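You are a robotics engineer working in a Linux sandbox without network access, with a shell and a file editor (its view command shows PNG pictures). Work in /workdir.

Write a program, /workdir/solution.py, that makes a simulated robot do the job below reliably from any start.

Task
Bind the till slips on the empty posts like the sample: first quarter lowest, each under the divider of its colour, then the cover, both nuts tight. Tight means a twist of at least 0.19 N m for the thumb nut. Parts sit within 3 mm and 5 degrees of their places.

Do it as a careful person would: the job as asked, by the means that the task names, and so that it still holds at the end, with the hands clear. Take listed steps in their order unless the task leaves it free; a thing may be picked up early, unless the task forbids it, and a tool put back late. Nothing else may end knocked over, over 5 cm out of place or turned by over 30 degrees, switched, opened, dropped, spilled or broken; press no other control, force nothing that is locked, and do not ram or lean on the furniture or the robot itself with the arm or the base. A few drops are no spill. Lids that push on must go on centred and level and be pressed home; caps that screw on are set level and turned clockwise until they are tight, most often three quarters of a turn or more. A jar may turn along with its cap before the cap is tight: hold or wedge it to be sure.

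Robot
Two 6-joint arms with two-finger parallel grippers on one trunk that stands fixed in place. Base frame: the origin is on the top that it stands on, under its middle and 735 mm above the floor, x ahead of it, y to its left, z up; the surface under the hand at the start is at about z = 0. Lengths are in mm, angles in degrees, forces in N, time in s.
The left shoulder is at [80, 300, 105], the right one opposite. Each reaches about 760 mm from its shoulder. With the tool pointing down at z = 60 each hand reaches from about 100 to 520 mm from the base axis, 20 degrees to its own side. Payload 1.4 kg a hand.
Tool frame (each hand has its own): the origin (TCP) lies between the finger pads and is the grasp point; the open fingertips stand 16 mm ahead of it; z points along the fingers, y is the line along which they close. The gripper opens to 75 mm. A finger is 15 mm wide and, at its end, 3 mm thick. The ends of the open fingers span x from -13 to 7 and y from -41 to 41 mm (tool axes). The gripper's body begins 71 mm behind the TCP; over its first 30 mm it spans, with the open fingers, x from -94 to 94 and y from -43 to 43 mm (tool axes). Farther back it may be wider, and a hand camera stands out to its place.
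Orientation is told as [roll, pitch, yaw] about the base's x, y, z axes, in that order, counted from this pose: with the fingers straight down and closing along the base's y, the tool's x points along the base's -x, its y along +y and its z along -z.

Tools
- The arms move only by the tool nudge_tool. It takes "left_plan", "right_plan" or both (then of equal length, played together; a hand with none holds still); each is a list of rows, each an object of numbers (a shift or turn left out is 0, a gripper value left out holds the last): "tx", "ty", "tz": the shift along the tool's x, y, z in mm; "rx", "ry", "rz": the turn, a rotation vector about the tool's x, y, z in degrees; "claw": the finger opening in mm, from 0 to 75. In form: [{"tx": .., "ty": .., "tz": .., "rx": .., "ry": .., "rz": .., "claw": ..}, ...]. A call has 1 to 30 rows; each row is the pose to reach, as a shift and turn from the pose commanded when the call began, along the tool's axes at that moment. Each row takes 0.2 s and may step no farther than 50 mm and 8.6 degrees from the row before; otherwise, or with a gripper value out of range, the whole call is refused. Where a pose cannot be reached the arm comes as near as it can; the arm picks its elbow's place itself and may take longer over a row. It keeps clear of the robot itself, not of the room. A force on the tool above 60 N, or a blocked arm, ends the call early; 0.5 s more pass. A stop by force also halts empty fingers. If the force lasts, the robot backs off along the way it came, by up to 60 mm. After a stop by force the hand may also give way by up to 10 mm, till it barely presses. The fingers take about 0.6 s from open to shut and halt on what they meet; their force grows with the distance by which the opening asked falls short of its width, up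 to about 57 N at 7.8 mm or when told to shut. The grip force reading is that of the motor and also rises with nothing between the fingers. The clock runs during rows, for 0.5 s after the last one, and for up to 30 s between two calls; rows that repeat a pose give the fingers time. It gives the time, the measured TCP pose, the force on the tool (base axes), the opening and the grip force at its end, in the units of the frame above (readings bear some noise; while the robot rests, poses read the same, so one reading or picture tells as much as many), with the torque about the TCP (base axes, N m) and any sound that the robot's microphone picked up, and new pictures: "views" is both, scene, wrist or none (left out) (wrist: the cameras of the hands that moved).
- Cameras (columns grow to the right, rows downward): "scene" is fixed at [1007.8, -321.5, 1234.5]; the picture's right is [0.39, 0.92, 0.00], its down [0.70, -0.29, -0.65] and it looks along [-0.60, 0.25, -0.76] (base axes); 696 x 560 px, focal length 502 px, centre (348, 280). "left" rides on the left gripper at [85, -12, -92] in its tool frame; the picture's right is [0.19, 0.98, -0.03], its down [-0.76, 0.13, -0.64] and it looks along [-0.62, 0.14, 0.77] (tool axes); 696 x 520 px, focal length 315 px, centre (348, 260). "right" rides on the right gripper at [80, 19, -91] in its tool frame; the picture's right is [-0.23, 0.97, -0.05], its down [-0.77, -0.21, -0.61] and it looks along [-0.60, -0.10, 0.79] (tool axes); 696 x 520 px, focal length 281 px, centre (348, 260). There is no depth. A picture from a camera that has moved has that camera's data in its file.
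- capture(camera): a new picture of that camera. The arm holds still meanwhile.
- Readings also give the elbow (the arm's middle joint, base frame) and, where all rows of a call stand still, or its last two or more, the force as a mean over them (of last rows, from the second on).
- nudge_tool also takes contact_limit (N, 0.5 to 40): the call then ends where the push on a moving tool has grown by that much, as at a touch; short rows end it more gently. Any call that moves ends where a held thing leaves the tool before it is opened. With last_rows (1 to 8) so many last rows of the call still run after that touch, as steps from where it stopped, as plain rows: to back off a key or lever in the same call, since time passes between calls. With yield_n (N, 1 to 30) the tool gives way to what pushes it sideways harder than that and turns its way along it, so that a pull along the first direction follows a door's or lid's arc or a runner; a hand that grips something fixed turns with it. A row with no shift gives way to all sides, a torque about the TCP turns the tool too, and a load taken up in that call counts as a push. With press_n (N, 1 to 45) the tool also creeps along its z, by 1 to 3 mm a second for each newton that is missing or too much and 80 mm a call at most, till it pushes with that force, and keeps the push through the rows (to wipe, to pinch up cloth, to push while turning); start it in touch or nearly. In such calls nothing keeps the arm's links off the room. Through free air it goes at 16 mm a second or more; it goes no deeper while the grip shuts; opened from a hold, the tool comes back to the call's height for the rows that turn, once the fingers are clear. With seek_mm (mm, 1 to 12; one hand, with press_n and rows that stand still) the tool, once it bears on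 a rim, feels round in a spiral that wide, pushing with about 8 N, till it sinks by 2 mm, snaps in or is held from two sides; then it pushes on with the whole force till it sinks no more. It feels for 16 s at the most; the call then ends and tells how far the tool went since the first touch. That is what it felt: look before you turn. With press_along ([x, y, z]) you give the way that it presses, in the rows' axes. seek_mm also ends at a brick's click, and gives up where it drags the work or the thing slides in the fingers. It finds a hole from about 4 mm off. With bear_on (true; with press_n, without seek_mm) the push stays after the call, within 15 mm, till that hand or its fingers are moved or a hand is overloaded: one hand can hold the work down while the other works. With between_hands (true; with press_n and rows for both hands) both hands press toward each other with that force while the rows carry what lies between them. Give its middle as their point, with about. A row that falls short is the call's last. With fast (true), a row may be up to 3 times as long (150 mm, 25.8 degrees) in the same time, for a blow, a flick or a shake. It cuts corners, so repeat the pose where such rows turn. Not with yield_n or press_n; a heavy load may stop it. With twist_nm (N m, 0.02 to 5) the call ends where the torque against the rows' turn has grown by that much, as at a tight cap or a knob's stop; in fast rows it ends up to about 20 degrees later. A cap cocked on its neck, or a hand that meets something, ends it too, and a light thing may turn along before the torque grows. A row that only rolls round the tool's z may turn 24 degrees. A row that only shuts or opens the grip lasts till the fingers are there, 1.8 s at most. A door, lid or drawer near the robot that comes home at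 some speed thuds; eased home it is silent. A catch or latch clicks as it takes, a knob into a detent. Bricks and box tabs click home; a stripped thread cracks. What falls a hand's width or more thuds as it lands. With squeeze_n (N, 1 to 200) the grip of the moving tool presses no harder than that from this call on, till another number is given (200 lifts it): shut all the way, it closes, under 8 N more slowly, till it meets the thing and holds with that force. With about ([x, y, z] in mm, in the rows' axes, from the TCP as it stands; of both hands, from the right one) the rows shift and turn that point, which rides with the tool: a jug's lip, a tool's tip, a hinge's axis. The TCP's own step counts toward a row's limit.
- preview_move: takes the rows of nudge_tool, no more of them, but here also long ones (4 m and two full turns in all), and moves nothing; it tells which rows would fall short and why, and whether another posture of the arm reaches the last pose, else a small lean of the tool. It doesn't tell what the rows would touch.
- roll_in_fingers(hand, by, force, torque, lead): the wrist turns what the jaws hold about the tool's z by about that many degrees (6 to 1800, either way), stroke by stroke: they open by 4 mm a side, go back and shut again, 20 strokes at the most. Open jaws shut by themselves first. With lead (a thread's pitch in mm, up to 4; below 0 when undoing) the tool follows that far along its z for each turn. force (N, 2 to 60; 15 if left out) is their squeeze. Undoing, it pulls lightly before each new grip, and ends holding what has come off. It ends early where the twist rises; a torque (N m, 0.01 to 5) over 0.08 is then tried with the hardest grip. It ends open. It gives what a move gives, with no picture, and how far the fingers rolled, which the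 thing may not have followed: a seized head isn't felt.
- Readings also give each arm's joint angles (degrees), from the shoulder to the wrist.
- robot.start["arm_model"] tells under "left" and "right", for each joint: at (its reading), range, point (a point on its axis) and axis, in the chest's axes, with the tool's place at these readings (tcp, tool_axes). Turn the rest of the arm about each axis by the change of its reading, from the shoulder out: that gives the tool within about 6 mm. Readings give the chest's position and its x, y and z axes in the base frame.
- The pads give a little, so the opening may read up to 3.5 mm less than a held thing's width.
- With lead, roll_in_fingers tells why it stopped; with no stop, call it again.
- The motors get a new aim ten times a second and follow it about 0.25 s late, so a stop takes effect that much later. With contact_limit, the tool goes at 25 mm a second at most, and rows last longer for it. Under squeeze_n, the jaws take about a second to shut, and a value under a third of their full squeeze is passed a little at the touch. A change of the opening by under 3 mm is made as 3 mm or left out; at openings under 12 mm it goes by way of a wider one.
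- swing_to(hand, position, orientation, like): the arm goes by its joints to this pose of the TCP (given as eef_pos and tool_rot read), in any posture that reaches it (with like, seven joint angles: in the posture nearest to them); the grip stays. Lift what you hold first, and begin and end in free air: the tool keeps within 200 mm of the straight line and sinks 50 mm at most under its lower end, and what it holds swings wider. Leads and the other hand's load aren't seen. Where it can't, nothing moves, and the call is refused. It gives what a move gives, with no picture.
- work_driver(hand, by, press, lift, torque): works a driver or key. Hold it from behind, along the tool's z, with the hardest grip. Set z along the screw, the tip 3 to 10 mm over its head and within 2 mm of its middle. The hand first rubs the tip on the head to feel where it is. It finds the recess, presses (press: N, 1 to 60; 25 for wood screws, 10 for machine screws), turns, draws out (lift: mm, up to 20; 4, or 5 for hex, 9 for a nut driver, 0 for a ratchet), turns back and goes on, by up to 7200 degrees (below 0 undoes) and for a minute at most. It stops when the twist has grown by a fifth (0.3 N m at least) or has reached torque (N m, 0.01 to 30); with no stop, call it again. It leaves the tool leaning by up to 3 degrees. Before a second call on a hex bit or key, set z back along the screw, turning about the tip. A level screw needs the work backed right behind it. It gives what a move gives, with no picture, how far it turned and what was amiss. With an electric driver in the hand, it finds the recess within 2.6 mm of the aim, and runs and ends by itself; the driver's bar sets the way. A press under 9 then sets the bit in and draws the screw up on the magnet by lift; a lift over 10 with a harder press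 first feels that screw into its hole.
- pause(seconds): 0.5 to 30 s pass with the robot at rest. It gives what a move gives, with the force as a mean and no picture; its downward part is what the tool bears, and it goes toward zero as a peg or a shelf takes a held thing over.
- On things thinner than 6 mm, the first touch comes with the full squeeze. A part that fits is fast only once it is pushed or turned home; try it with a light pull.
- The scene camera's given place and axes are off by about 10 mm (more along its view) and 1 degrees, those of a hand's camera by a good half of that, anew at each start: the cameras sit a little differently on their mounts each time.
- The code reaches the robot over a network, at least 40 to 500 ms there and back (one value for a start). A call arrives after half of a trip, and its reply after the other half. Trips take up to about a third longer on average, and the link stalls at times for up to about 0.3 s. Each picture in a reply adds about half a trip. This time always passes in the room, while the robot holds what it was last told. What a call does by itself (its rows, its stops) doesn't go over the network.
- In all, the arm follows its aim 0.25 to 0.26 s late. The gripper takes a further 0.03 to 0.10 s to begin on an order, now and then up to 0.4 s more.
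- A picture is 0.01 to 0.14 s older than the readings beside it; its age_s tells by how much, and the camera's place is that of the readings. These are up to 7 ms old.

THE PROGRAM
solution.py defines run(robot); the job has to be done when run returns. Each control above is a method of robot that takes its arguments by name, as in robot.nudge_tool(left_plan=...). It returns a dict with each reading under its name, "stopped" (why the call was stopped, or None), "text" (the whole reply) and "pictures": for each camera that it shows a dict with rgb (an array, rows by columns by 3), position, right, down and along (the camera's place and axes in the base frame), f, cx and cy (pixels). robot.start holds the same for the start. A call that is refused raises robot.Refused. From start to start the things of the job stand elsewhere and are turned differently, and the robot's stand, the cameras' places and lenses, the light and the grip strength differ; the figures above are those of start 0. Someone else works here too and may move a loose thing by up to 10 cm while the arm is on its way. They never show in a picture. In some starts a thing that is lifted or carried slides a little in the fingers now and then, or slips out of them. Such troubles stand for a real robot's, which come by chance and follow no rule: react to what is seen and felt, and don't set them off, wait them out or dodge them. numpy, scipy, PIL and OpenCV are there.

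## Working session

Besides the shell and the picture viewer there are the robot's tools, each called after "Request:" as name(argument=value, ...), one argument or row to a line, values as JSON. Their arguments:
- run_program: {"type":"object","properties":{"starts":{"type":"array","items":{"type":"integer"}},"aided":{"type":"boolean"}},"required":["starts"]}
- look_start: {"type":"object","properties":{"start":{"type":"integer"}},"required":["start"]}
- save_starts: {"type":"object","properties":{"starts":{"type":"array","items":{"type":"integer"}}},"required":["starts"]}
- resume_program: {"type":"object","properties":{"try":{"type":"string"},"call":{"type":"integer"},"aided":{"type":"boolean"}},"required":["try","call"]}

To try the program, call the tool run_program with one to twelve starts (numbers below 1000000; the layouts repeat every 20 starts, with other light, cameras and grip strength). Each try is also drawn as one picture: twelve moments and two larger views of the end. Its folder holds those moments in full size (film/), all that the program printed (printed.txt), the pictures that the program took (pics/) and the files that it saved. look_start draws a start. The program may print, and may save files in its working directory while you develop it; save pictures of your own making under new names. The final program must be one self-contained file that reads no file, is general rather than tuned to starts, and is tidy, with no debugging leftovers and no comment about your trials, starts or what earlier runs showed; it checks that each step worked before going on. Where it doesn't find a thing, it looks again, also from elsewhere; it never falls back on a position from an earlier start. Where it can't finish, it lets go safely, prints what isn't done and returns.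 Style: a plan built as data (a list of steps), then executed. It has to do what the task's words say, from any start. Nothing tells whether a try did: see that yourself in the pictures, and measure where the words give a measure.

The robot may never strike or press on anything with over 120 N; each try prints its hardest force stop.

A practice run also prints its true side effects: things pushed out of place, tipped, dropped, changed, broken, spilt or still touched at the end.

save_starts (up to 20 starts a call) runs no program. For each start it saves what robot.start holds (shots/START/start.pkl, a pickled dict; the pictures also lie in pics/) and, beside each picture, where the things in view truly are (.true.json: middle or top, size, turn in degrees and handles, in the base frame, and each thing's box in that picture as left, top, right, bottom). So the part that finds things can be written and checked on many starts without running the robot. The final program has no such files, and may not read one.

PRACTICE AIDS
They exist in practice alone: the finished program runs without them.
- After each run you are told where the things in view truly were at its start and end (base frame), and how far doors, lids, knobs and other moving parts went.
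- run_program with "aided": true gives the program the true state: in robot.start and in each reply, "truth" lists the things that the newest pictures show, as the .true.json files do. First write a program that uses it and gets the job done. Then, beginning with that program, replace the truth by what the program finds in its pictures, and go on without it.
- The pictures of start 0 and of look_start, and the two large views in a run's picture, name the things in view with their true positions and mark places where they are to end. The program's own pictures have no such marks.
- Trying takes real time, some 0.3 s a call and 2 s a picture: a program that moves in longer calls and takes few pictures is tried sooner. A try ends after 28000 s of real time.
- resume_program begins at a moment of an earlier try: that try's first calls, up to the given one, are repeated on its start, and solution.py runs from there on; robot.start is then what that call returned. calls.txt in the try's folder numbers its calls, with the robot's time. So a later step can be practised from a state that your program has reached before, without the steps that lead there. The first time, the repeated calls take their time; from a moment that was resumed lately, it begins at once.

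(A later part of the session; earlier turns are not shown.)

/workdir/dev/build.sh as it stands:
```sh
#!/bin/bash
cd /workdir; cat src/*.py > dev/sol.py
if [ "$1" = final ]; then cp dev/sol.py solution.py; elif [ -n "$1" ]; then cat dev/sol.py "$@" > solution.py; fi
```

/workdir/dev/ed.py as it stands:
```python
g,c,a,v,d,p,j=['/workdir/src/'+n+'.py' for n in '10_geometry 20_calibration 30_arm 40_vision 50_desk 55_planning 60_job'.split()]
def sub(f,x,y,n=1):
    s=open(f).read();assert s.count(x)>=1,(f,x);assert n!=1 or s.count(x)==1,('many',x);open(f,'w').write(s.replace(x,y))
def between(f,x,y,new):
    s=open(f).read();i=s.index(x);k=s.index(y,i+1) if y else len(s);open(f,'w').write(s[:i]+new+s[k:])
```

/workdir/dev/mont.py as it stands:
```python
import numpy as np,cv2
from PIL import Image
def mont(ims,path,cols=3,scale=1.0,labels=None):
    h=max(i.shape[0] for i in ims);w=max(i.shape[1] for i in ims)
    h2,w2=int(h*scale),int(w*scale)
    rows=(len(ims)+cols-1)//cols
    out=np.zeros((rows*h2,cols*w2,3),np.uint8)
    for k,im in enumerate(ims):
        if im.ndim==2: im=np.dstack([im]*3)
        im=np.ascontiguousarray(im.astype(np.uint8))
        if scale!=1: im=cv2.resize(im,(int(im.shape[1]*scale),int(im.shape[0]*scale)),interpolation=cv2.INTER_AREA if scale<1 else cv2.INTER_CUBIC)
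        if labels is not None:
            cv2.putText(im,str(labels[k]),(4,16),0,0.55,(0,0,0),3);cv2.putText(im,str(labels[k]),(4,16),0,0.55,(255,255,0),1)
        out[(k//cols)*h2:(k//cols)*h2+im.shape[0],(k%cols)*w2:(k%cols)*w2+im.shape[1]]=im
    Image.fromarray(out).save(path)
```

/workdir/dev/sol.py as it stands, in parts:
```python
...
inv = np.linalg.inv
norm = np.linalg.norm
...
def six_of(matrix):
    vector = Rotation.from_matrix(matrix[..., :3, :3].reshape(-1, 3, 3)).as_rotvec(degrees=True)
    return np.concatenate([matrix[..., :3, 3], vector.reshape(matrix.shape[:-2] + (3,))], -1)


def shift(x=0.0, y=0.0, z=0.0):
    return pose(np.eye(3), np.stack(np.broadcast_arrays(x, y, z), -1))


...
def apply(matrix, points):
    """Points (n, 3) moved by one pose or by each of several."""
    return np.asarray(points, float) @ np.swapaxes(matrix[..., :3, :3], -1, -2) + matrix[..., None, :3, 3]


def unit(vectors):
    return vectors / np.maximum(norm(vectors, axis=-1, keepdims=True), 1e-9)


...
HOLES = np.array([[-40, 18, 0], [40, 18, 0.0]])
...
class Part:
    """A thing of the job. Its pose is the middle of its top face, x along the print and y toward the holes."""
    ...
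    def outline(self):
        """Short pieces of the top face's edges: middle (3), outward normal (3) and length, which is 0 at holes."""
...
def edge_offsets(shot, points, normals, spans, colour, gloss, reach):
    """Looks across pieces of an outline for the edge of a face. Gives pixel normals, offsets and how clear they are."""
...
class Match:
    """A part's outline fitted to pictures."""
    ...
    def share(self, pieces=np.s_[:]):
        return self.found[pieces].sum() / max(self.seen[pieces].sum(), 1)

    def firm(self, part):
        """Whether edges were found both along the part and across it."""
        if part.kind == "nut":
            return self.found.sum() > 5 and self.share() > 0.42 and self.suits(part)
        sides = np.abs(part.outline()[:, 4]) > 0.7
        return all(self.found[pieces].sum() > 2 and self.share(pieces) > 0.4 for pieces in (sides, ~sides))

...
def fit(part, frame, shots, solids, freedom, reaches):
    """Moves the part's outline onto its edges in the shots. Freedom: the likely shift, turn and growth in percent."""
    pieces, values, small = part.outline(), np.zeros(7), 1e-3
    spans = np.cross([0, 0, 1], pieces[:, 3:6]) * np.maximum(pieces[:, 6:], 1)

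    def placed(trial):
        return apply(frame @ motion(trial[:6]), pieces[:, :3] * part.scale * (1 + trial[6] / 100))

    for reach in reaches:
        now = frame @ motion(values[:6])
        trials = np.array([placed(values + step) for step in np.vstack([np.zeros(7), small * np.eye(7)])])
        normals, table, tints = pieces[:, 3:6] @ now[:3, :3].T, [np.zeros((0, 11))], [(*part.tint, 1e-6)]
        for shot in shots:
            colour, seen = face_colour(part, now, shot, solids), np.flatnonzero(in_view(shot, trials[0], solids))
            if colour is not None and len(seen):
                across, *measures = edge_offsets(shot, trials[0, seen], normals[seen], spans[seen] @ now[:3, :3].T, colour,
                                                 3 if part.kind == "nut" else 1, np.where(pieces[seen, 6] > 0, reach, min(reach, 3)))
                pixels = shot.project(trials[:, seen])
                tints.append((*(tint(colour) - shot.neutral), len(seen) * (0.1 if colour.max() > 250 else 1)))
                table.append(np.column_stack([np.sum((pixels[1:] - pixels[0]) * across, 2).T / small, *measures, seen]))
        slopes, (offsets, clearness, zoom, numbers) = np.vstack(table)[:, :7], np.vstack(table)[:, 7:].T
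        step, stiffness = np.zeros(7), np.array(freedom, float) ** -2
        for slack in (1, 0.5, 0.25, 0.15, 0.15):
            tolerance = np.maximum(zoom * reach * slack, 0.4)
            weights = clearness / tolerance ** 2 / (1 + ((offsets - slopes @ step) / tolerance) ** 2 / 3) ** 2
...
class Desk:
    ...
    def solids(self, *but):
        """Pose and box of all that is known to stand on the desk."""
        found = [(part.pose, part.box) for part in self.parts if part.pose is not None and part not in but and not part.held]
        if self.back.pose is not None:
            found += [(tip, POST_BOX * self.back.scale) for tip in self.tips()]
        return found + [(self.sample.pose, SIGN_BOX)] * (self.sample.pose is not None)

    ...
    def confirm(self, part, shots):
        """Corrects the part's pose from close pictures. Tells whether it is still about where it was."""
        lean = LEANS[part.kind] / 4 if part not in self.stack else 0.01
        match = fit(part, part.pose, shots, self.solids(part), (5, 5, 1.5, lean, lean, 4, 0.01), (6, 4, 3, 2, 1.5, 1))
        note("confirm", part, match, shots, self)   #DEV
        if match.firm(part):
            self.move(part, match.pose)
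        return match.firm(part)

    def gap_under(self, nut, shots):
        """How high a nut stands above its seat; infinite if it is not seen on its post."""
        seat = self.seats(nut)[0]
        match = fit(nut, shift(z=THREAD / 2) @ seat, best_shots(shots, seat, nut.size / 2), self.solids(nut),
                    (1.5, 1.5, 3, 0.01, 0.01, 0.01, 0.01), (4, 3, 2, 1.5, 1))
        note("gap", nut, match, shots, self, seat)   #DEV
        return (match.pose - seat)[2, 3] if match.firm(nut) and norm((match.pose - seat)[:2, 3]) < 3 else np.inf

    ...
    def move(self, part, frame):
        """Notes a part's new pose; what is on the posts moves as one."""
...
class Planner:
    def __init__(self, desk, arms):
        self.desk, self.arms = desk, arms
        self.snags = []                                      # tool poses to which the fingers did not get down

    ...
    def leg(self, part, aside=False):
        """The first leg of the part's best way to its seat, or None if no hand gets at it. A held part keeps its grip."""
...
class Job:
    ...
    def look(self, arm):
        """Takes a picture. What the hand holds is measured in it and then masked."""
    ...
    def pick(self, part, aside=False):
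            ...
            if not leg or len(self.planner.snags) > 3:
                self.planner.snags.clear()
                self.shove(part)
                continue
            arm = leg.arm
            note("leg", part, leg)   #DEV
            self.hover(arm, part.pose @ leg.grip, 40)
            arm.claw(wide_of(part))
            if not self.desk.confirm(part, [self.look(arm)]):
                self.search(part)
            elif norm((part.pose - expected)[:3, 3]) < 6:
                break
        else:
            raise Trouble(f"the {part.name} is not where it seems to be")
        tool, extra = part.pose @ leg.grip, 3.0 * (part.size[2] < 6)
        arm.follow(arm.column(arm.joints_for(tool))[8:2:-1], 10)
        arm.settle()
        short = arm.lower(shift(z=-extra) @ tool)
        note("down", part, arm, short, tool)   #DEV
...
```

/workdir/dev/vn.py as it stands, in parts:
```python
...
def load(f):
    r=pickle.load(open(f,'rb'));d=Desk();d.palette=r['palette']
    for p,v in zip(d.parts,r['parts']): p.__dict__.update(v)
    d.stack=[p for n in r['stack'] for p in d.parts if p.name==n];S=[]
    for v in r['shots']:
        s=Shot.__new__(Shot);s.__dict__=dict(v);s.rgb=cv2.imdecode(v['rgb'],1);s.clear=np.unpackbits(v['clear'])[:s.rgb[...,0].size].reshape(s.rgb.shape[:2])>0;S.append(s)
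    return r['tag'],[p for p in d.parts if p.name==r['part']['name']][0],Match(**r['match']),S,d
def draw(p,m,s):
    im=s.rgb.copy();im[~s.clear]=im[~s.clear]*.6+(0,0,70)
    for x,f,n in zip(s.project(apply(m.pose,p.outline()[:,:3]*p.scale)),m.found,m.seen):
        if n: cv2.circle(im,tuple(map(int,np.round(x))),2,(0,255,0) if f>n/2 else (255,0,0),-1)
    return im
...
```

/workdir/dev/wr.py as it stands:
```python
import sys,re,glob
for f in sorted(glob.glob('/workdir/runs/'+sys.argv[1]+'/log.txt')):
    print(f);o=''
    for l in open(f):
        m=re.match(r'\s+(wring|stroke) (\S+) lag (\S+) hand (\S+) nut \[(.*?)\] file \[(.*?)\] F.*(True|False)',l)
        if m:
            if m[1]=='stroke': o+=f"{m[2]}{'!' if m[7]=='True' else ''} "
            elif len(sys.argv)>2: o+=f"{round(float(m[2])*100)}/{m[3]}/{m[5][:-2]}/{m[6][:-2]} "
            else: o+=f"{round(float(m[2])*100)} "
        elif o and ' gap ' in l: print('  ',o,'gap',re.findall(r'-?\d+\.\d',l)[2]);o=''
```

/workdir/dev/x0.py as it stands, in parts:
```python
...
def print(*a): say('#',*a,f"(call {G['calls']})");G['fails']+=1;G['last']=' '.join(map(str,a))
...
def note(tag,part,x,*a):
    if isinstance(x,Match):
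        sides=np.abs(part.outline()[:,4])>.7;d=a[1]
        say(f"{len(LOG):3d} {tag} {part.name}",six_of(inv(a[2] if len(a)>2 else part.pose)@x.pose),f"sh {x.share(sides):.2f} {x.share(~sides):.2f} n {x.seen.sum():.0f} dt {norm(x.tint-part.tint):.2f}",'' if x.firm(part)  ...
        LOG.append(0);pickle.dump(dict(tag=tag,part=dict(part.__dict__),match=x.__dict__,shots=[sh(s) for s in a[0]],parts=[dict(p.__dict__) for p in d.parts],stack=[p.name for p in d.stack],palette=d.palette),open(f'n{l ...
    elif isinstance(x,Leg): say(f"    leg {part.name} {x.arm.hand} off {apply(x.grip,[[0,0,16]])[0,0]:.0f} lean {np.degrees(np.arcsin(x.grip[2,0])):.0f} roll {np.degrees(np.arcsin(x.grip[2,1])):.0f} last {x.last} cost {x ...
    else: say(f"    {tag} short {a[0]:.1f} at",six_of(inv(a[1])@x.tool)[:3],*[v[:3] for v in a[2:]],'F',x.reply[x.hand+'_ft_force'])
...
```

View /workdir/v/a.png

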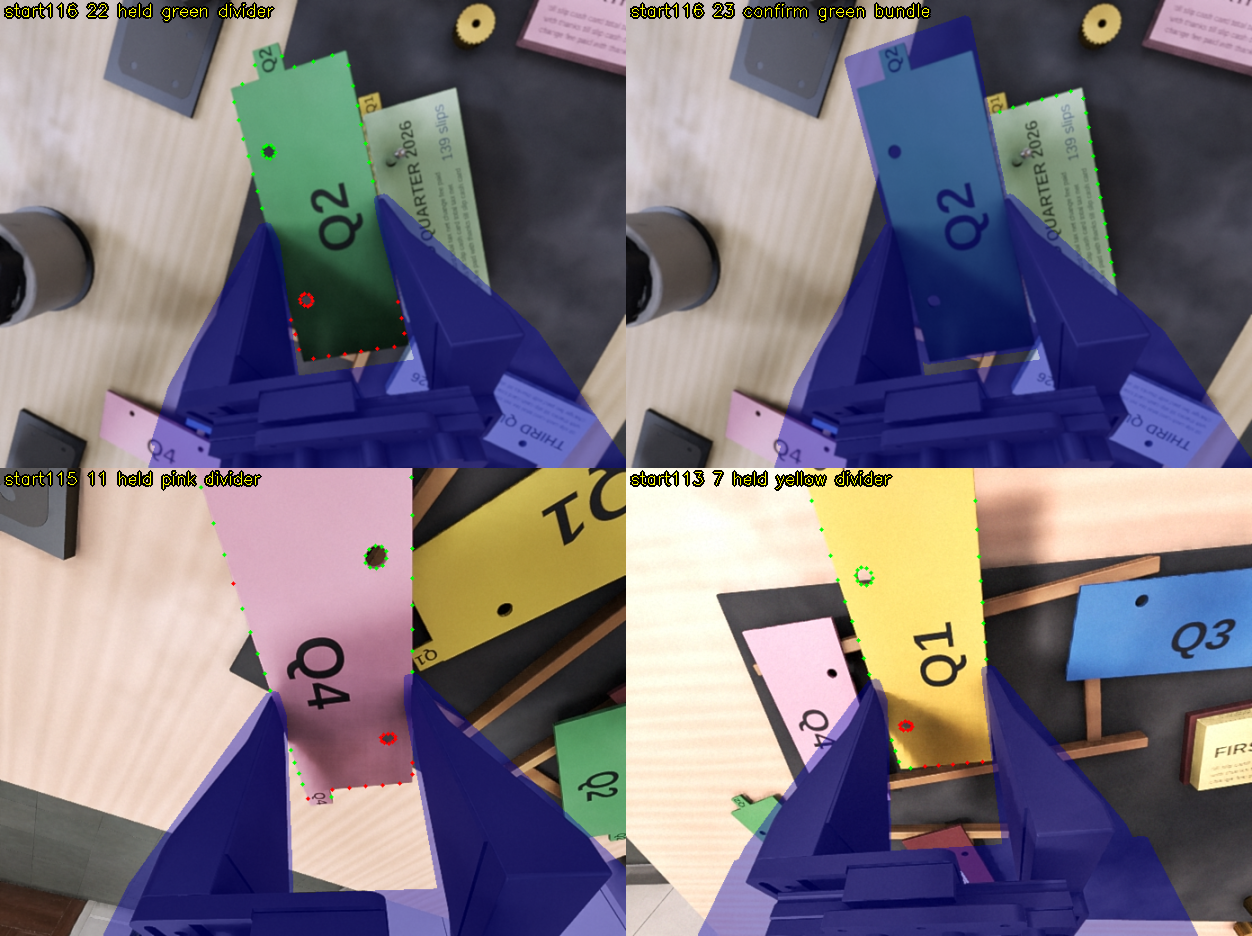

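```bash
cd /workdir/dev && cat > e1.py <<'E'
from ed import *
sub(v,'''                across, *measures = edge_offsets(shot, trials[0, seen], normals[seen], spans[seen] @ now[:3, :3].T, colour,
                                                 3 if part.kind == "nut" else 1, np.where(pieces[seen, 6] > 0, reach, min(reach, 3)))''',
'''                across, *measures = edge_offsets(shot, trials[0, seen], normals[seen], spans[seen] @ now[:3, :3].T, colour,
                                                 leniency, np.where(pieces[seen, 6] > 0, reach, min(reach, 3)))''')
sub(v,'''np.maximum(pieces[:, 6:], 1)
''','''np.maximum(pieces[:, 6:], 1)
    leniency = 3 if part.kind == "nut" else 2 if part.held else 1     # nuts glint, and a hand shades what it holds
''')
sub(v,'gloss','leniency',0)
between(d,'''        match = fit(part, part.pose, shots, self.solids(part), (5, 5, 1.5, lean''','    def gap_under','''        for reach in (6, 9) if part.kind == "nut" else (6, 15):
            match = fit(part, part.pose, shots, self.solids(part), (reach - 1, reach - 1, reach / 4, lean, lean, 4, 0.01),
                        [step for step in (15, 12, 9, 6, 4, 3, 2, 1.5, 1) if step <= reach])
            note("confirm", part, match, shots, self)   #DEV
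            if match.firm(part):
                self.move(part, match.pose)
                return True
        return False

''')
sub(j,'''            if not self.desk.confirm(part, [self.look(arm)]):
''','''            if not self.desk.confirm(part, [self.look(arm)]):
                self.planner.snags.append(part.pose @ leg.grip)
''')
sub(p,'# tool poses to which the fingers did not get down','# tool poses at which picking up has just failed')
E
python3 e1.py; ./build.sh; cat > t31.py <<'E'
import sys;sys.path.insert(0,'/workdir/dev')
from vn import *
import re,collections
rng=np.random.default_rng(0);H=[];C=collections.Counter()
for run in sorted(glob.glob('/workdir/runs/02[89]*')):
    for l in open(run+'/log.txt'):
        m=re.match(r'\s*(\d+) (held|confirm) (.*?) \[',l)
        if not m or int(m[1])>(52 if '114' in run else 110): continue
        t,p,old,S,d=load(f'{run}/n{int(m[1]):03d}.pkl')
        if t=='held' and p.kind!='nut':
            new=fit(p,p.pose,S,[],(8,3,4,5,8,4,.01),(10,7,5,3,2,1.5,1));sides=np.abs(p.outline()[:,4])>.7
            dd=norm(apply(new.pose,HOLES)-apply(old.pose,HOLES),axis=1).max();H.append((dd,old.share(~sides),new.share(~sides)))
            if dd>.5 or new.share(~sides)<.55: print(run[-12:],m[1],p.name,six_of(inv(old.pose)@new.pose),'%.2f %.2f'%H[-1][1:])
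        elif t=='confirm' and old.firm(p) and (p.kind!='cover' or rng.random()<.3):
            P=[q.pose for q in d.parts]
            for r in (9,20,45):
                for q,f in zip(d.parts,P): q.pose=f
                d.move(p,shift(*(r*unit(rng.normal(size=2))))@old.pose)
                ok=d.confirm(p,S);C[(p.kind=='nut',p in d.stack,r,'no' if not ok else 'good' if norm((p.pose-old.pose)[:2,3])<1.5 else 'WRONG')]+=1
print(np.percentile(H,[0,5,50,95],axis=0).round(2).tolist());print(sorted(C.items()))
E
timeout 560 python3 t31.py
```

```text
028_start110 17 green bundle [ 0.2  0.2 -0.7  0.3 -0.4 -0.2] 0.79 0.88
028_start112 1 yellow bundle [-0.2  0.1 -0.5  0.5  0.3  0.1] 0.92 0.88
028_start112 55 cover [-0.3  0.1 -0.1 -0.9  0.1  0.0] 0.65 0.88
028_start113 35 blue divider [-0.4  0.0  0.7 -0.4  0.4  0.1] 1.00 1.00
029_start115 7 yellow bundle [ 2.0 -0.2  0.7  1.9 -0.0  0.0] 0.88 0.54
029_start116 21 green divider [ 0.0 -0.2  0.5  0.1  0.5  0.1] 0.45 0.73
029_start116 22 green divider [ 0.0 -0.0  0.3 -0.1  0.3  0.0] 0.45 0.45
029_start116 24 green divider [ 0.0 -0.1  0.0  0.1  0.0  0.0] 0.45 0.45
029_start116 26 green divider [ 0.0 -0.0  0.0  0.1  0.1  0.0] 0.45 0.50
[[0.0, 0.35, 0.45], [0.0, 0.53, 0.86], [0.02, 1.0, 1.0], [0.16, 1.0, 1.0]]
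[((False, False, 9, 'good'), 105), ((False, False, 20, 'good'), 8), ((False, False, 20, 'no'), 97), ((False, False, 45, 'no'), 105), ((False, True, 9, 'WRONG'), 7), ((False, True, 9, 'good'), 98), ((False, True, 20, 'WRONG'), 11), ((False, True, 20, 'good'), 15), ((False, True, 20, 'no'), 79), ((False, True, 45, 'WRONG'), 4), ((False, True, 45, 'no'), 101), ((True, False, 9, 'good'), 7), ((True, False, 9, 'no'), 10), ((True, False, 20, 'no'), 17), ((True, False, 45, 'no'), 17)]
```

```bash
cd /workdir/dev && cat > t32.py <<'E'
import sys;sys.path.insert(0,'/workdir/dev')
from vn import *
import re,collections
rng=np.random.default_rng(0);M=[];sol.note=lambda t,p,m,*a:M.append(m);good=[]
for run in sorted(glob.glob('/workdir/runs/02[89]*')):
    for l in open(run+'/log.txt'):
        m=re.match(r'\s*(\d+) (confirm) (.*?) \[',l)
        if not m or int(m[1])>(52 if '114' in run else 110): continue
        t,p,old,S,d=load(f'{run}/n{int(m[1]):03d}.pkl');sides=np.abs(p.outline()[:,4])>.7
        if p in d.stack and old.firm(p): good.append((old.share(sides),old.share(~sides),old.share()))
        if p in d.stack and old.firm(p) and (p.kind!='cover' or rng.random()<.3):
            P=[q.pose for q in d.parts]
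            for r in (9,20,45):
                for q,f in zip(d.parts,P): q.pose=f
                d.move(p,shift(*(r*unit(rng.normal(size=2))))@old.pose);M.clear()
                if d.confirm(p,S) and norm((p.pose-old.pose)[:2,3])>1.5: print(run[-3:],m[1],p.name,r,'pass',len(M),six_of(inv(old.pose)@p.pose)[[0,1,2,5]],'%.2f %.2f %.2f'%(M[-1].share(sides),M[-1].share(~sides),M[-1].share()),M[-1].seen.sum())
print(np.percentile(good,[0,2,5,10,50],axis=0).round(2).tolist())
t,p,old,S,d=load('/workdir/runs/029_start115/n007.pkl');new=fit(p,p.pose,S,[],(8,3,4,5,8,4,.01),(10,7,5,3,2,1.5,1))
mont([draw(p,old,S[0]),draw(p,new,S[0])],'/workdir/v/a.png',2,.8,['old','new'])
E
timeout 560 python3 t32.py
```

```text
108 53 blue bundle 20 pass 2 [ -0.0 -26.8   0.2   0.1] 0.44 0.60 0.48 44
110 4 back 20 pass 2 [ 0.2 25.0 -0.5  0.0] 0.44 0.62 0.49 35
110 42 blue bundle 20 pass 1 [11.8 22.3  0.6 -0.0] 0.54 0.44 0.52 44
110 57 pink bundle 45 pass 1 [-0.1 40.3  0.2  0.0] 0.65 0.50 0.62 42
112 6 back 20 pass 1 [ 0.0 23.6  0.6 -0.1] 0.54 0.57 0.55 42
112 6 back 45 pass 1 [  0.2 -46.6   0.6  -0.2] 0.50 0.43 0.49 35
112 38 blue bundle 45 pass 2 [43.0 20.9  0.5 -0.0] 0.50 0.50 0.50 32
112 44 blue divider 9 pass 1 [ 3.5 -0.0 -0.0  0.0] 1.00 0.62 0.93 42
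112 50 pink bundle 45 pass 2 [51.8 -0.0  0.0 -0.0] 0.74 0.50 0.70 44
113 4 back 20 pass 2 [-0.1 21.8  0.5  0.0] 0.51 0.69 0.56 54
113 23 green bundle 20 pass 2 [ -0.1 -25.5  -0.6  -0.1] 0.80 1.00 0.85 13
113 37 blue bundle 45 pass 2 [ 29.7 -26.3   0.3  -0.1] 0.43 0.50 0.45 33
113 51 pink bundle 9 pass 1 [0.0 7.6 0.3 0.1] 0.58 0.87 0.67 51
114 6 back 45 pass 2 [-55.3  -0.0   0.1   0.0] 0.78 0.44 0.67 27
114 32 green bundle 20 pass 2 [  0.1 -28.9   0.2  -0.0] 0.45 0.60 0.48 48
115 16 yellow bundle 9 pass 1 [8.9 0.0 0.0 0.0] 1.00 0.50 0.88 50
115 16 yellow bundle 45 pass 2 [-30.4   3.7  -7.2   0.1] 0.58 0.44 0.55 47
115 30 green bundle 9 pass 1 [-0.0  7.9 -0.0  0.4] 0.67 0.88 0.70 47
115 42 blue bundle 20 pass 2 [ -0.1 -27.6   0.2  -0.1] 0.56 0.60 0.57 46
115 54 pink bundle 9 pass 1 [-0.0  7.8  0.2 -0.0] 0.59 0.77 0.64 47
115 54 pink bundle 45 pass 1 [-45.4   0.0  -0.1  -0.1] 0.73 0.50 0.70 54
116 25 green bundle 20 pass 2 [-0.2 15.5  0.2  0.7] 0.83 0.80 0.82 17
116 27 green bundle 9 pass 1 [-0.0  8.7 -0.0  0.5] 0.93 1.00 0.95 19
116 44 blue bundle 45 pass 2 [39.2 -0.0 -0.0 -0.0] 0.97 0.50 0.89 38
117 4 back 20 pass 2 [ 1.8 22.9  0.7 -0.2] 0.57 0.50 0.56 41
117 10 yellow bundle 20 pass 1 [-19.9  -0.0  -0.0   0.1] 0.96 0.50 0.84 37
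117 34 blue bundle 20 pass 1 [11.1 14.2  0.2 -0.2] 0.43 0.50 0.45 47
117 48 pink bundle 9 pass 1 [-0.0  8.0  0.2  0.1] 0.42 0.82 0.50 54
117 48 pink bundle 20 pass 2 [ -0.1 -27.3   0.3  -0.1] 0.51 0.67 0.55 44
117 48 pink bundle 45 pass 1 [-19.5 -39.1   0.3  -0.1] 0.56 0.43 0.54 41
[[0.52, 0.57, 0.64], [0.65, 0.6, 0.71], [0.71, 0.67, 0.74], [0.74, 0.75, 0.78], [0.94, 1.0, 0.92]]
```

View /workdir/v/a.png

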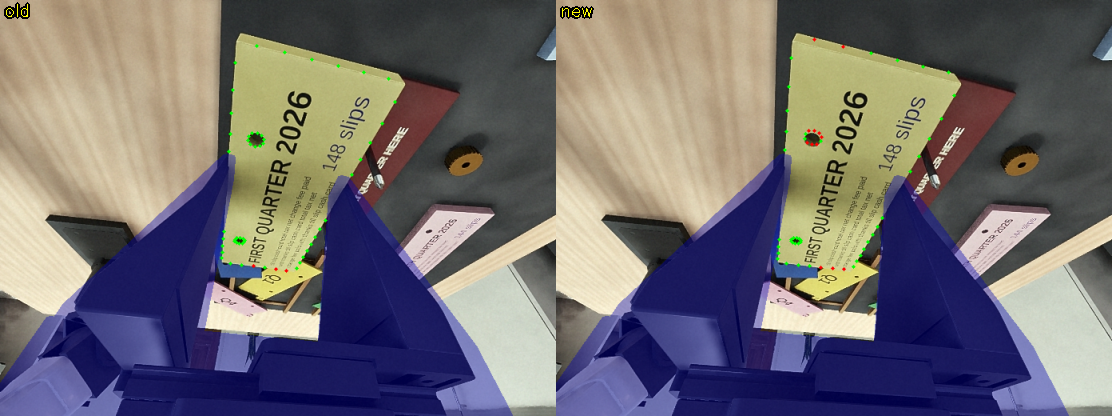

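```bash
cd /workdir/dev && python3 - <<'E'
from ed import *
sub(v,'''    leniency = 3 if part.kind == "nut" else 2 if part.held else 1     # nuts glint, and a hand shades what it holds
''','''    leniency = {"nut": 3, "bundle": 1}.get(part.kind, 1 + part.held)  # nuts glint, and a hand shades what it holds
''')
E
./build.sh; grep " found " ../runs/02[5689]*/log.txt | grep -v start114 | sed -E 's/.*start([0-9]+).log.txt: */\1 /' | cut -c1-75 | awk '{print}' | head -24; cat > t32.py <<'E'
import sys;sys.path.insert(0,'/workdir/dev')
from vn import *
import re,collections
rng=np.random.default_rng(0);M=[];sol.note=lambda t,p,m,*a:M.append(m);good=[];bad=[]
def worst(p,m):
    o=p.outline();return min([m.share(k) for n in ([1,0],[-1,0],[0,1],[0,-1]) for k in [(o[:,3:5]@n>.99)] if m.seen[k].sum()>2],default=1)
for run in sorted(glob.glob('/workdir/runs/02[689]*')):
    for l in open(run+'/log.txt'):
        m=re.match(r'\s*(\d+) (confirm) (.*?) \[',l)
        if not m or int(m[1])>(52 if '114' in run else 110): continue
        t,p,old,S,d=load(f'{run}/n{int(m[1]):03d}.pkl')
        if p in d.stack and old.firm(p): good.append((worst(p,old),old.share()))
        if p in d.stack and old.firm(p) and (p.kind!='cover' or rng.random()<.3):
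            P=[q.pose for q in d.parts]
            for r in (9,30,60):
                for q,f in zip(d.parts,P): q.pose=f
                d.move(p,shift(*(r*unit(rng.normal(size=2))))@old.pose);M.clear()
                if d.confirm(p,S) and norm((p.pose-old.pose)[:2,3])>1.5: bad.append((round(float(worst(p,M[-1])),2),round(float(M[-1].share()),2),r,len(M)))
print(len(good),np.round(sorted(good)[:25],2).tolist());print(sorted(bad))
E
timeout 560 python3 t32.py
```

```text
101 65 found cover [-0.8  1.3 -0.0 -1.0 -0.1  2.3] sh 0.52 0.96 n 209 dt 0.
101 67 found cover [-0.2 -0.4  0.2  0.1 -0.5 -0.2] sh 0.52 0.91 n 211 dt 0.
101 69 found cover [ 0.0  0.1 -0.0  0.2 -0.6  0.0] sh 0.56 0.93 n 209 dt 0.
102 20 found green divider [ -1.3 -12.2 -89.7  -7.3  -0.7   0.6] sh 0.74 0.
103 38 found pink bundle [ -3.7 -34.4  -1.1   3.8  -1.1  -7.1] sh 0.97 1.00
106 2 found green divider [-11.5  28.1 -91.8   0.4   0.7   4.1] sh 0.93 0.9
107 49 found blue divider [ 2.4  0.3 -0.5 -0.5  0.8 -0.2] sh 0.97 1.00 n 51
108 4 found yellow bundle [  -1.0   34.5 -110.6    1.3   23.6  178.4] sh 0.
108 6 found yellow bundle [-0.1  0.3 -0.2  1.0  0.4  0.0] sh 0.48 0.58 n 16
108 8 found yellow bundle [-0.1 -0.3 -0.1 -0.5 -0.0 -0.0] sh 0.49 0.51 n 16
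108 10 found yellow bundle [-0.1  0.2  0.4 -0.3  0.1 -0.0] sh 0.47 0.55 n 1
108 12 found yellow bundle [ 0.4 -0.2 -0.6  0.4 -0.2  0.1] sh 0.48 0.52 n 1
108 14 found yellow bundle [-0.4  0.4  1.0 -0.7  0.2 -0.1] sh 0.48 0.58 n 1
108 16 found yellow bundle [ -1.2  35.8  -3.0   0.6  24.2 178.2] sh 0.98 1.
108 33 found green bundle [  4.9 -46.4  -4.4   0.2  -0.3  17.2] sh 0.96 1.0
108 34 found green bundle [-0.0  0.4  0.0 -0.0  0.2 -0.2] sh 0.93 0.90 n 24
108 35 found green bundle [ 0.4 -0.1 -0.6 -0.0 -0.2  0.4] sh 0.92 0.92 n 24
108 36 found green bundle [-0.1  0.7 -0.1  0.1 -0.1  0.1] sh 0.93 0.91 n 25
108 37 found green bundle [ 2.1 41.6 -0.6  0.1  0.2 -2.1] sh 0.94 0.85 n 19
108 38 found green bundle [ 3.7 38.8  0.4 -0.1  0.4 -5.0] sh 0.93 1.00 n 19
108 44 found green bundle [   1.9   -2.9 -116.5   -0.1   -0.1   -0.1] sh 0.
108 2 found yellow bundle [  26.2  -44.4 -147.9   -7.0   11.7   -0.5] sh 0.
108 21 found green bundle [-5.0 -4.8 -2.5  0.3  0.3 -0.8] sh 0.99 0.99 n 22
108 24 found green bundle [  0.5  -2.1 -17.4   0.5  -1.1  -0.2] sh 0.98 1.0
245 [[0.0, 0.93], [0.33, 0.72], [0.33, 0.74], [0.33, 0.85], [0.33, 0.96], [0.35, 0.65], [0.36, 0.82], [0.36, 0.82], [0.36, 0.82], [0.38, 0.78], [0.4, 0.78], [0.41, 0.56], [0.43, 0.71], [0.44, 0.69], [0.44, 0.74], [0.47, 0.8], [0.47, 0.76], [0.47, 0.77], [0.47, 0.78], [0.5, 0.7], [0.5, 0.81], [0.5, 0.82], [0.5, 0.82], [0.5, 0.82], [0.5, 0.83]]
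[(0.0, 0.46, 30, 2), (0.0, 0.47, 30, 1), (0.0, 0.49, 9, 1), (0.0, 0.5, 30, 1), (0.0, 0.5, 30, 2), (0.0, 0.5, 30, 2), (0.0, 0.51, 9, 1), (0.0, 0.51, 9, 1), (0.0, 0.52, 30, 1), (0.0, 0.54, 60, 1), (0.0, 0.55, 30, 1), (0.0, 0.56, 30, 1), (0.0, 0.56, 30, 2), (0.0, 0.57, 30, 1), (0.0, 0.66, 9, 1), (0.0, 0.72, 9, 1), (0.0, 0.9, 9, 1), (0.42, 0.83, 9, 1), (0.44, 0.8, 30, 1), (0.45, 0.71, 30, 2), (0.71, 0.93, 9, 1), (0.75, 0.87, 9, 2), (0.75, 0.9, 9, 1)]
```

```bash
cd /workdir/dev && python3 - <<'E'
from ed import *
between(v,'''        sides = np.abs(part.outline()[:, 4]) > 0.7
        return all(''','    def suits','''        normals = part.outline()[:, 3:5]
        if (part.threaded or part.kind == "back") and self.share() < 0.8:       # with no holes to go by, each side counts
            if any(self.seen[side].sum() > 4 and not self.found[side].any() for side in np.c_[normals, -normals].T > 0.9):
                return False
        sides = np.abs(normals[:, 1]) > 0.7
        return all(self.found[pieces].sum() > 2 and self.share(pieces) > 0.4 for pieces in (sides, ~sides))

''')
E
./build.sh; cat > t33.py <<'E'
import sys;sys.path.insert(0,'/workdir/dev')
from vn import *
import re
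n=0
for run in sorted(glob.glob('/workdir/runs/02[5689]*')):
    for l in open(run+'/log.txt'):
        m=re.match(r'\s*(\d+) (confirm|sits|found) (.*?) \[',l)
        if not m or 'NO' in l or ('114' in run and int(m[1])>52): continue
        r=pickle.load(open(f'{run}/n{int(m[1]):03d}.pkl','rb'));p=Part(**r['part']);n+=1
        if not Match(**r['match']).firm(p): print(run[-12:],l.strip())
print(n)
E
python3 t33.py; cd ..; dev/build.sh dev/x0.py
```

```text
025_start104 81 confirm cover [-0.9  2.0  0.3 -0.0  0.0 -0.0] sh 0.44 1.00 n 49 dt 0.05
904
```

```bash
cd /workdir && sed -i 's/and self.share() < 0.8:/and self.share() < 0.58:/' src/40_vision.py && dev/build.sh dev/x0.py && python3 dev/t33.py
```

```text
904
```

Request:
run_program(
  starts=[114,118,119,120],
  aided=true,
)

```text
start 114: the program ran to its end; ended at 2099 s after 854 calls; force stops 0; side effects: none; picture: runs/030_start114/film.png
truly, at the start (base frame, mm): file back middle [408.0, 112.0, 35.0], turned 150.0 degrees; yellow slip bundle middle [412.0, 243.0, 5.0], turned -15.0 degrees; yellow divider middle [243.0, -30.0, 9.0], turned 145.0 degrees; green slip bundle middle [552.0, 549.0, 4.0], turned 165.0 degrees; green divider middle [485.0, -157.0, 13.0], turned -130.0 degrees; blue slip bundle middle [522.0, 408.0, 5.0], turned -76.0 degrees; blue divider middle [293.0, -155.0, 12.0], turned -52.0 degrees; pink slip bundle middle [571.0, 239.0, 5.0], turned 110.0 degrees; pink divider middle [304.0, -163.0, 8.0], turned -117.0 degrees; file cover middle [475.0, -116.0, 10.0], turned 166.0 degrees; thumb nut middle [501.0, -2.0, 7.0], turned 167.0 degrees; thumb nut middle [552.0, 49.0, 7.0], turned 87.0 degrees; finished slip file middle [390.0, 420.0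, 37.0], turned 81.0 degrees; sample sign middle [313.0, 433.0, 53.0], turned 84.0 degrees; black desk pad middle [417.0, 150.0, -2.0], turned 84.0 degrees; wooden rest middle [467.0, -160.0, 4.0], turned 101.0 degrees
truly, at the end (base frame, mm): file back middle [420.0, 113.0, 35.0], turned 145.0 degrees; yellow slip bundle middle [420.0, 113.0, 11.0], turned 145.0 degrees; yellow divider middle [414.0, 117.0, 16.0], turned 145.0 degrees; green slip bundle middle [420.0, 113.0, 22.0], turned 145.0 degrees; green divider middle [415.0, 117.0, 29.0], turned 145.0 degrees; blue slip bundle middle [420.0, 113.0, 35.0], turned 145.0 degrees; blue divider middle [415.0, 117.0, 41.0], turned 145.0 degrees; pink slip bundle middle [420.0, 113.0, 47.0], turned 145.0 degrees; pink divider middle [415.0, 117.0, 53.0], turned 145.0 degrees; file cover middle [421.0, 113.0, 56.0], turned 145.0 degrees; thumb nut middle [375.0, 121.0, 65.0], turned 22.0 degrees; thumb nut middle [443.0, 74.0, 65.0], turned 66.0 degrees; sample sign middle [316.0, 433.0, 53.0], turned 84.0 degrees; finished slip file middle [392.0, 419.0, 37.0], turned 81.0 degrees
done: the slips are bound and both nuts are tight | t=2098 troubles 1 bad [] nuts [[41, 19, 9], [-41, 19, 9]]

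start 118: the program ran to its end; ended at 1406 s after 632 calls; force stops 0; side effects: none; picture: runs/030_start118/film.png
truly, at the start (base frame, mm): file back middle [313.0, -35.0, 39.0], turned 97.0 degrees; yellow slip bundle middle [446.0, 221.0, 8.0], turned 1.0 degrees; yellow divider middle [269.0, -306.0, 16.0], turned -9.0 degrees; green slip bundle middle [457.0, 325.0, 8.0], turned -174.0 degrees; green divider middle [504.0, -218.0, 16.0], turned 178.0 degrees; blue slip bundle middle [453.0, 90.0, 8.0], turned 149.0 degrees; blue divider middle [231.0, -134.0, 12.0], turned 111.0 degrees; pink slip bundle middle [471.0, -140.0, 8.0], turned 158.0 degrees; pink divider middle [290.0, -379.0, 14.0], turned -172.0 degrees; file cover middle [461.0, -275.0, 14.0], turned 2.0 degrees; thumb nut middle [512.0, -71.0, 10.0], turned 17.0 degrees; thumb nut middle [432.0, -23.0, 10.0], turned -5.0 degrees; finished slip file middle [317.0, 235.0, 41.0], turned 88.0 degrees; wooden rest middle [460.0, -322.0, 8.0], turned 91.0 degrees; wooden rest middle [291.0, -280.0, 8.0], turned 91.0 degrees; sample sign middle [242.0, 239.0, 58.0], turned 91.0 degrees
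truly, at the end (base frame, mm): file back middle [313.0, -33.0, 39.0], turned 93.0 degrees; yellow slip bundle middle [314.0, -34.0, 14.0], turned 93.0 degrees; yellow divider middle [313.0, -27.0, 20.0], turned 93.0 degrees; green slip bundle middle [313.0, -34.0, 27.0], turned 93.0 degrees; green divider middle [313.0, -27.0, 33.0], turned 93.0 degrees; blue slip bundle middle [314.0, -33.0, 39.0], turned 93.0 degrees; blue divider middle [312.0, -26.0, 45.0], turned 93.0 degrees; pink slip bundle middle [312.0, -33.0, 52.0], turned 93.0 degrees; pink divider middle [312.0, -27.0, 58.0], turned 93.0 degrees; file cover middle [314.0, -34.0, 61.0], turned 93.0 degrees; thumb nut middle [291.0, 9.0, 70.0], turned 7.0 degrees; thumb nut middle [296.0, -76.0, 70.0], turned -110.0 degrees; sample sign middle [242.0, 240.0, 58.0], turned 90.0 degrees; wooden rest middle [291.0, -280.0, 8.0], turned 90.0 degrees; finished slip file middle [317.0, 235.0, 41.0], turned 87.0 degrees; wooden rest middle [460.0, -322.0, 8.0], turned 90.0 degrees
done: the slips are bound and both nuts are tight | t=1406 troubles 0 bad [] nuts [[43, 20, 9], [-42, 19, 9]]

start 119: the program ran to its end; ended at 1239 s after 564 calls; force stops 0; side effects: none; picture: runs/030_start119/film.png
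truly, at the start (base frame, mm): file back middle [319.0, 272.0, 27.0], turned -103.0 degrees; yellow slip bundle middle [460.0, 76.0, 0.0], turned -167.0 degrees; yellow divider middle [258.0, -22.0, 5.0], turned -1.0 degrees; green slip bundle middle [445.0, 589.0, 0.0], turned -84.0 degrees; green divider middle [395.0, -217.0, -5.0], turned -31.0 degrees; blue slip bundle middle [419.0, 446.0, 0.0], turned -157.0 degrees; blue divider middle [194.0, 230.0, -3.0], turned 69.0 degrees; pink slip bundle middle [505.0, 353.0, 0.0], turned -90.0 degrees; pink divider middle [179.0, -123.0, 3.0], turned 22.0 degrees; file cover middle [434.0, -30.0, 6.0], turned -168.0 degrees; thumb nut middle [474.0, 203.0, 2.0], turned -6.0 degrees; thumb nut middle [530.0, 198.0, -2.0], turned -50.0 degrees; black desk pad middle [338.0, 211.0, -7.0], turned 92.0 degrees; finished slip file middle [274.0, 460.0, 29.0], turned 89.0 degrees; wooden rest middle [435.0, -69.0, 0.0], turned 92.0 degrees; sample sign middle [197.0, 462.0, 44.0], turned 92.0 degrees
truly, at the end (base frame, mm): file back middle [326.0, 271.0, 27.0], turned -101.0 degrees; yellow slip bundle middle [326.0, 272.0, 5.0], turned -100.0 degrees; yellow divider middle [324.0, 265.0, 11.0], turned -101.0 degrees; green slip bundle middle [325.0, 271.0, 17.0], turned -100.0 degrees; green divider middle [325.0, 265.0, 22.0], turned -100.0 degrees; blue slip bundle middle [326.0, 270.0, 28.0], turned -100.0 degrees; blue divider middle [325.0, 265.0, 34.0], turned -100.0 degrees; pink slip bundle middle [326.0, 271.0, 40.0], turned -100.0 degrees; pink divider middle [324.0, 265.0, 45.0], turned -101.0 degrees; file cover middle [326.0, 271.0, 48.0], turned -100.0 degrees; thumb nut middle [350.0, 305.0, 56.0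], turned 113.0 degrees; thumb nut middle [336.0, 230.0, 56.0], turned 77.0 degrees; sample sign middle [198.0, 462.0, 44.0], turned 92.0 degrees; finished slip file middle [275.0, 460.0, 29.0], turned 89.0 degrees; black desk pad middle [339.0, 212.0, -7.0], turned 92.0 degrees
done: the slips are bound and both nuts are tight | t=1239 troubles 0 bad [] nuts [[-38, 17, 8], [38, 18, 8]]

start 120: the program ran to its end; ended at 1279 s after 611 calls; force stops 0; side effects: none; picture: runs/030_start120/film.png
truly, at the start (base frame, mm): file back middle [389.0, 240.0, 37.0], turned 66.0 degrees; yellow slip bundle middle [533.0, 350.0, 8.0], turned -16.0 degrees; yellow divider middle [211.0, -45.0, 11.0], turned 21.0 degrees; green slip bundle middle [502.0, 574.0, 8.0], turned 136.0 degrees; green divider middle [441.0, -28.0, 18.0], turned 64.0 degrees; blue slip bundle middle [489.0, 463.0, 8.0], turned 162.0 degrees; blue divider middle [239.0, 67.0, 13.0], turned -9.0 degrees; pink slip bundle middle [470.0, 111.0, 8.0], turned -83.0 degrees; pink divider middle [278.0, -128.0, 13.0], turned -156.0 degrees; file cover middle [451.0, -53.0, 15.0], turned -172.0 degrees; thumb nut middle [572.0, 263.0, 6.0], turned 41.0 degrees; thumb nut middle [543.0, 234.0, 10.0], turned 136.0 degrees; black desk pad middle [389.0, 202.0, 2.0], turned 86.0 degrees; finished slip file middle [357.0, 464.0, 39.0], turned 83.0 degrees; sample sign middle [286.0, 474.0, 59.0], turned 86.0 degrees; wooden rest middle [448.0, -95.0, 8.0], turned 86.0 degrees
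truly, at the end (base frame, mm): file back middle [387.0, 244.0, 37.0], turned 64.0 degrees; yellow slip bundle middle [388.0, 244.0, 14.0], turned 64.0 degrees; yellow divider middle [391.0, 248.0, 19.0], turned 64.0 degrees; green slip bundle middle [386.0, 243.0, 25.0], turned 64.0 degrees; blue slip bundle middle [386.0, 243.0, 37.0], turned 64.0 degrees; blue divider middle [390.0, 248.0, 43.0], turned 64.0 degrees; pink slip bundle middle [388.0, 243.0, 49.0], turned 64.0 degrees; pink divider middle [390.0, 249.0, 54.0], turned 64.0 degrees; file cover middle [388.0, 243.0, 57.0], turned 64.0 degrees; thumb nut middle [389.0, 287.0, 65.0], turned 145.0 degrees; thumb nut middle [354.0, 216.0, 65.0], turned 127.0 degrees; sample sign middle [287.0, 475.0, 59.0], turned 86.0 degrees; finished slip file middle [358.0, 464.0, 39.0], turned 83.0 degrees; black desk pad middle [390.0, 203.0, 2.0], turned 86.0 degrees
done: the slips are bound and both nuts are tight | t=1279 troubles 0 bad ['green divider?', 'blue slip bundle'] nuts [[40, 17, 8], [-40, 17, 8]]
```

```bash
cd /workdir; python3 dev/wr.py "030*" | grep -v '!' | cut -c1-120; grep -h -E "^# " runs/030*/log.txt | grep -v done | cut -c1-150; sed -n 63,176p src/20_calibration.py
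```

```text
/workdir/runs/030_start114/log.txt
   0.07 0.05 -0.05 0.06 0.04 0.05 0.05 0.08 0.08 0.08 0.04 0.0 0.06 0.06 0.09 0.08 0.12  gap -1.2
   15 14 11 16 14 11 12 16 9 12 8  gap -1.4
   21 17 18 18 36 75 66  gap -1.2
   11 11 18 14 7 15 13 12 16 12 12  gap -0.4
   14 21 18 13 17 16 14 14 13 15 16  gap -1.0
   19 14 16 23 14 18 15 15 16 19 22  gap -0.4
   17 18 27 17 17 15 14 71 60  gap -0.8
/workdir/runs/030_start118/log.txt
   12 12 11 12 14 10 11 19 17 17 21  gap 0.6
   16 19 15 17 19 15 20 22 20 23 25  gap 0.2
   19 23 19 24 24 25 35 27 24 29 94 85  gap 0.5
   12 8 14 10 13 21 16 11 13 13 14  gap -0.0
   18 27 13 16 19 21 27 22 23 25 24  gap 0.0
   18 21 24 29 32 30 27 30 31 38 22 81 78  gap 0.2
/workdir/runs/030_start119/log.txt
   16 26 26 30 31 30 41 33  gap 0.4
   24 23 33 30 34 33 27 20 20 45 31 39 32  gap -0.1
/workdir/runs/030_start120/log.txt
   11 12 8 14 13 13 12 14 16 14 15  gap 0.2
   14 12 9 14 7 15 13 18 18 19 16  gap 0.2
   18 20 16 21 14 14 18 20 22 19 22  gap -0.3
   16 17 20 61 56  gap -0.5
   9 11 12 10 12 17 14 16 18 15 15  gap -0.4
   15 16 16 15 16 21 20 20 16 22 23  gap -0.1
   17 18 18 20 17 22 19 31 24 58 55  gap -0.2
# run the first nut down: the fingers did not close on the first nut (call 582)
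        return unit(np.c_[(pixels - self.lens[:2, 2]) / self.lens[0, 0], np.ones(len(pixels))])

    def cover(self, solids, margin):
        """Mask of the pixels on which convex solids appear."""
        mask = np.zeros(self.rgb.shape[:2], np.uint8)
        for solid in solids:
            cv2.fillConvexPoly(mask, cv2.convexHull(np.round(self.project(solid)).astype(np.int32)), 1)
        return cv2.dilate(mask, disc(margin)) > 0

    def shows(self, pixels, mask=None):
        mask = self.clear if mask is None else mask
        limit = np.array(mask.shape[::-1]) - 4
        kept = np.clip(np.round(pixels), 3, limit).astype(int)
        return (np.abs(kept - pixels).max(-1) < 1) & mask[kept[..., 1], kept[..., 0]]

    def top_view(self, plane, corner, step, shape, mask=None):
        """The picture redrawn on a plane (rows along its x, columns along its y), and how well each cell is seen."""
        cells = plane @ np.array([[0, step, corner[0]], [step, 0, corner[1]], [0, 0, 0], [0, 0, 1]])
        warp = self.lens @ inv(self.camera)[:3] @ cells
        size, flags = tuple(int(n) for n in shape[::-1]), cv2.INTER_LINEAR | cv2.WARP_INVERSE_MAP
        image = cv2.warpPerspective(self.rgb, warp, size, flags=flags)
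        seen = cv2.warpPerspective((self.clear if mask is None else mask).astype(np.float32), warp, size, flags=flags)
        rows, columns = np.ogrid[:size[1], :size[0]]
        eye = apply(inv(plane), self.camera[None, :3, 3])[0]
        far = (rows * step + corner[0] - eye[0]) ** 2 + (columns * step + corner[1] - eye[1]) ** 2 + eye[2] ** 2
        ahead = warp[2, 0] * columns + warp[2, 1] * rows + warp[2, 2] > 0
        return image, ((seen > 0.99) & ahead) * np.float32(eye[2] ** 2 / far)


def disc(radius):
    return cv2.getStructuringElement(cv2.MORPH_ELLIPSE, (2 * int(radius) + 1,) * 2)


def desk_features(shot, step=0.7):
    """SIFT features of the picture redrawn from above: places on the desk, descriptors and camera rays."""
    image, quality = shot.top_view(np.eye(4), DESK[0], step, (DESK[1] - DESK[0]) / step)
    mask = cv2.erode((quality > 0.2).astype(np.uint8), disc(4))
    left, top, width, height = cv2.boundingRect(mask)
    window = np.s_[top:top + height, left:left + width]
    grey = cv2.normalize(cv2.cvtColor(image[window], cv2.COLOR_RGB2GRAY), None, 0, 255, cv2.NORM_MINMAX)
    keys, descriptors = cv2.SIFT_create(1200, contrastThreshold=0.02).detectAndCompute(grey, mask[window])
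    small = [k for k, key in enumerate(keys) if key.size * step < 10]
    if len(small) < 10:
        return None
    places = (np.array([keys[k].pt for k in small]) + [left, top])[:, ::-1] * step + DESK[0]
    return places, descriptors[small], shot.rays(shot.project(np.c_[places, np.zeros(len(places))]))


def match_features(shots):
    """For every feature that two pictures share: the two pictures' numbers and the two rays."""
    features = [(k, found) for k, found in enumerate(map(desk_features, shots)) if found]
    numbers, rays = [], []
    for n, (i, first) in enumerate(features):
        for j, second in features[:n]:
            pairs = np.array([(a.queryIdx, a.trainIdx) for a, b in cv2.BFMatcher().knnMatch(first[1], second[1], k=2)
                              if a.distance < 0.78 * b.distance], int).reshape(-1, 2)
            pairs = pairs[norm(first[0][pairs[:, 0]] - second[0][pairs[:, 1]], axis=1) < 90]
            pairs = pairs[np.unique(np.round(second[0][pairs[:, 1]]), axis=0, return_index=True)[1]]
            if len(pairs) < 10:
                continue
            agree = cv2.estimateAffine2D(first[0][pairs[:, 0]], second[0][pairs[:, 1]], ransacReprojThreshold=7)[1]
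            pairs = pairs[agree.ravel() > 0]
            if len(pairs) >= 10:
                numbers += [(i, j)] * len(pairs)
                rays.append(np.stack([first[2][pairs[:, 0]], second[2][pairs[:, 1]]], 1))
    if len(numbers) < 300:
        raise Trouble("the pictures show too little to calibrate the arms")
    return np.array(numbers), np.concatenate(rays)


def ray_misses(cameras, rays):
    """For pairs of rays: by how many pixels they miss each other, and the height at which they meet."""
    ways, eyes = np.einsum("nkij,nkj->nki", cameras[..., :3, :3], rays), cameras[..., :3, 3]
    base = eyes[:, 1] - eyes[:, 0]
    miss = 310 * np.sum(base * np.cross(ways[:, 0], ways[:, 1]), 1) / norm(np.cross(base[:, None], ways), axis=(1, 2))
    slants = ways / ways[..., 2:]
    on_desk, parallax = eyes - slants * eyes[..., 2:], slants[:, 1] - slants[:, 0]
    height = np.sum((on_desk[:, 0] - on_desk[:, 1]) * parallax, 1) / (np.sum(parallax ** 2, 1) + 0.05)
    return np.stack([miss, height], 1)


def calibrate(shots):
    """The arms' errors that make the rays of shared features meet. Places the shots accordingly."""
    numbers, rays = match_features(shots)
    sizes = np.concatenate([ERROR_SIZES] * 2 + [POSE_NOISE] * len(shots))
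    own = [np.r_[18 * HANDS.index(shot.hand) + np.arange(18), 36 + 6 * k + np.arange(6)] for k, shot in enumerate(shots)]
    values, small = np.zeros(len(sizes)), 1e-3
    for tolerance in (30, 20, 10, 5, 3, 2, 1.5, 1, 1, 0.7, 0.7, 0.7):
        trials = [values[columns] + np.vstack([np.zeros(24), small * np.eye(24)]) for columns in own]
        cameras = np.array([shot.camera_for(trial[:, :18], trial[:, 18:]) for shot, trial in zip(shots, trials)])
        camera_slopes = six_of(inv(cameras[:, :1]) @ cameras[:, 1:]) / small
        pairs = cameras[:, 0][numbers]
        misses = ray_misses(pairs, rays)
        slopes = np.zeros((len(misses), 2, len(values)))
        for side in (0, 1):
            nudges = motion(small * np.eye(6)[:, None] * (np.arange(2) == side)[:, None])
            change = np.stack([ray_misses(pairs @ nudge, rays) - misses for nudge in nudges], -1) / small
            for k, columns in enumerate(own):
                rows = np.flatnonzero(numbers[:, side] == k)
                slopes[np.ix_(rows, [0, 1], columns)] += change[rows] @ camera_slopes[k].T
        scale = np.array([tolerance, 15 if tolerance > 4 else 1e4])
        weights = 1 / scale / np.sqrt(1 + (misses / scale) ** 2)
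        system = (slopes * weights[..., None]).reshape(-1, len(values))
        values -= np.linalg.solve(system.T @ system + np.diag(sizes ** -2.0),
                                  system.T @ (misses * weights).ravel() + values / sizes ** 2)
    if np.median(np.abs(misses[:, 0])) > 0.7:
        raise Trouble("the pictures do not agree on where the cameras are")
    errors = {hand: reseated(hand, row, shift(z=9 - np.median(misses[:, 1])))
              for hand, row in zip(HANDS, values[:36].reshape(2, 18))}
    for shot, columns in zip(shots, own):
        shot.place(errors[shot.hand], values[columns[18:]])
    return errors
```

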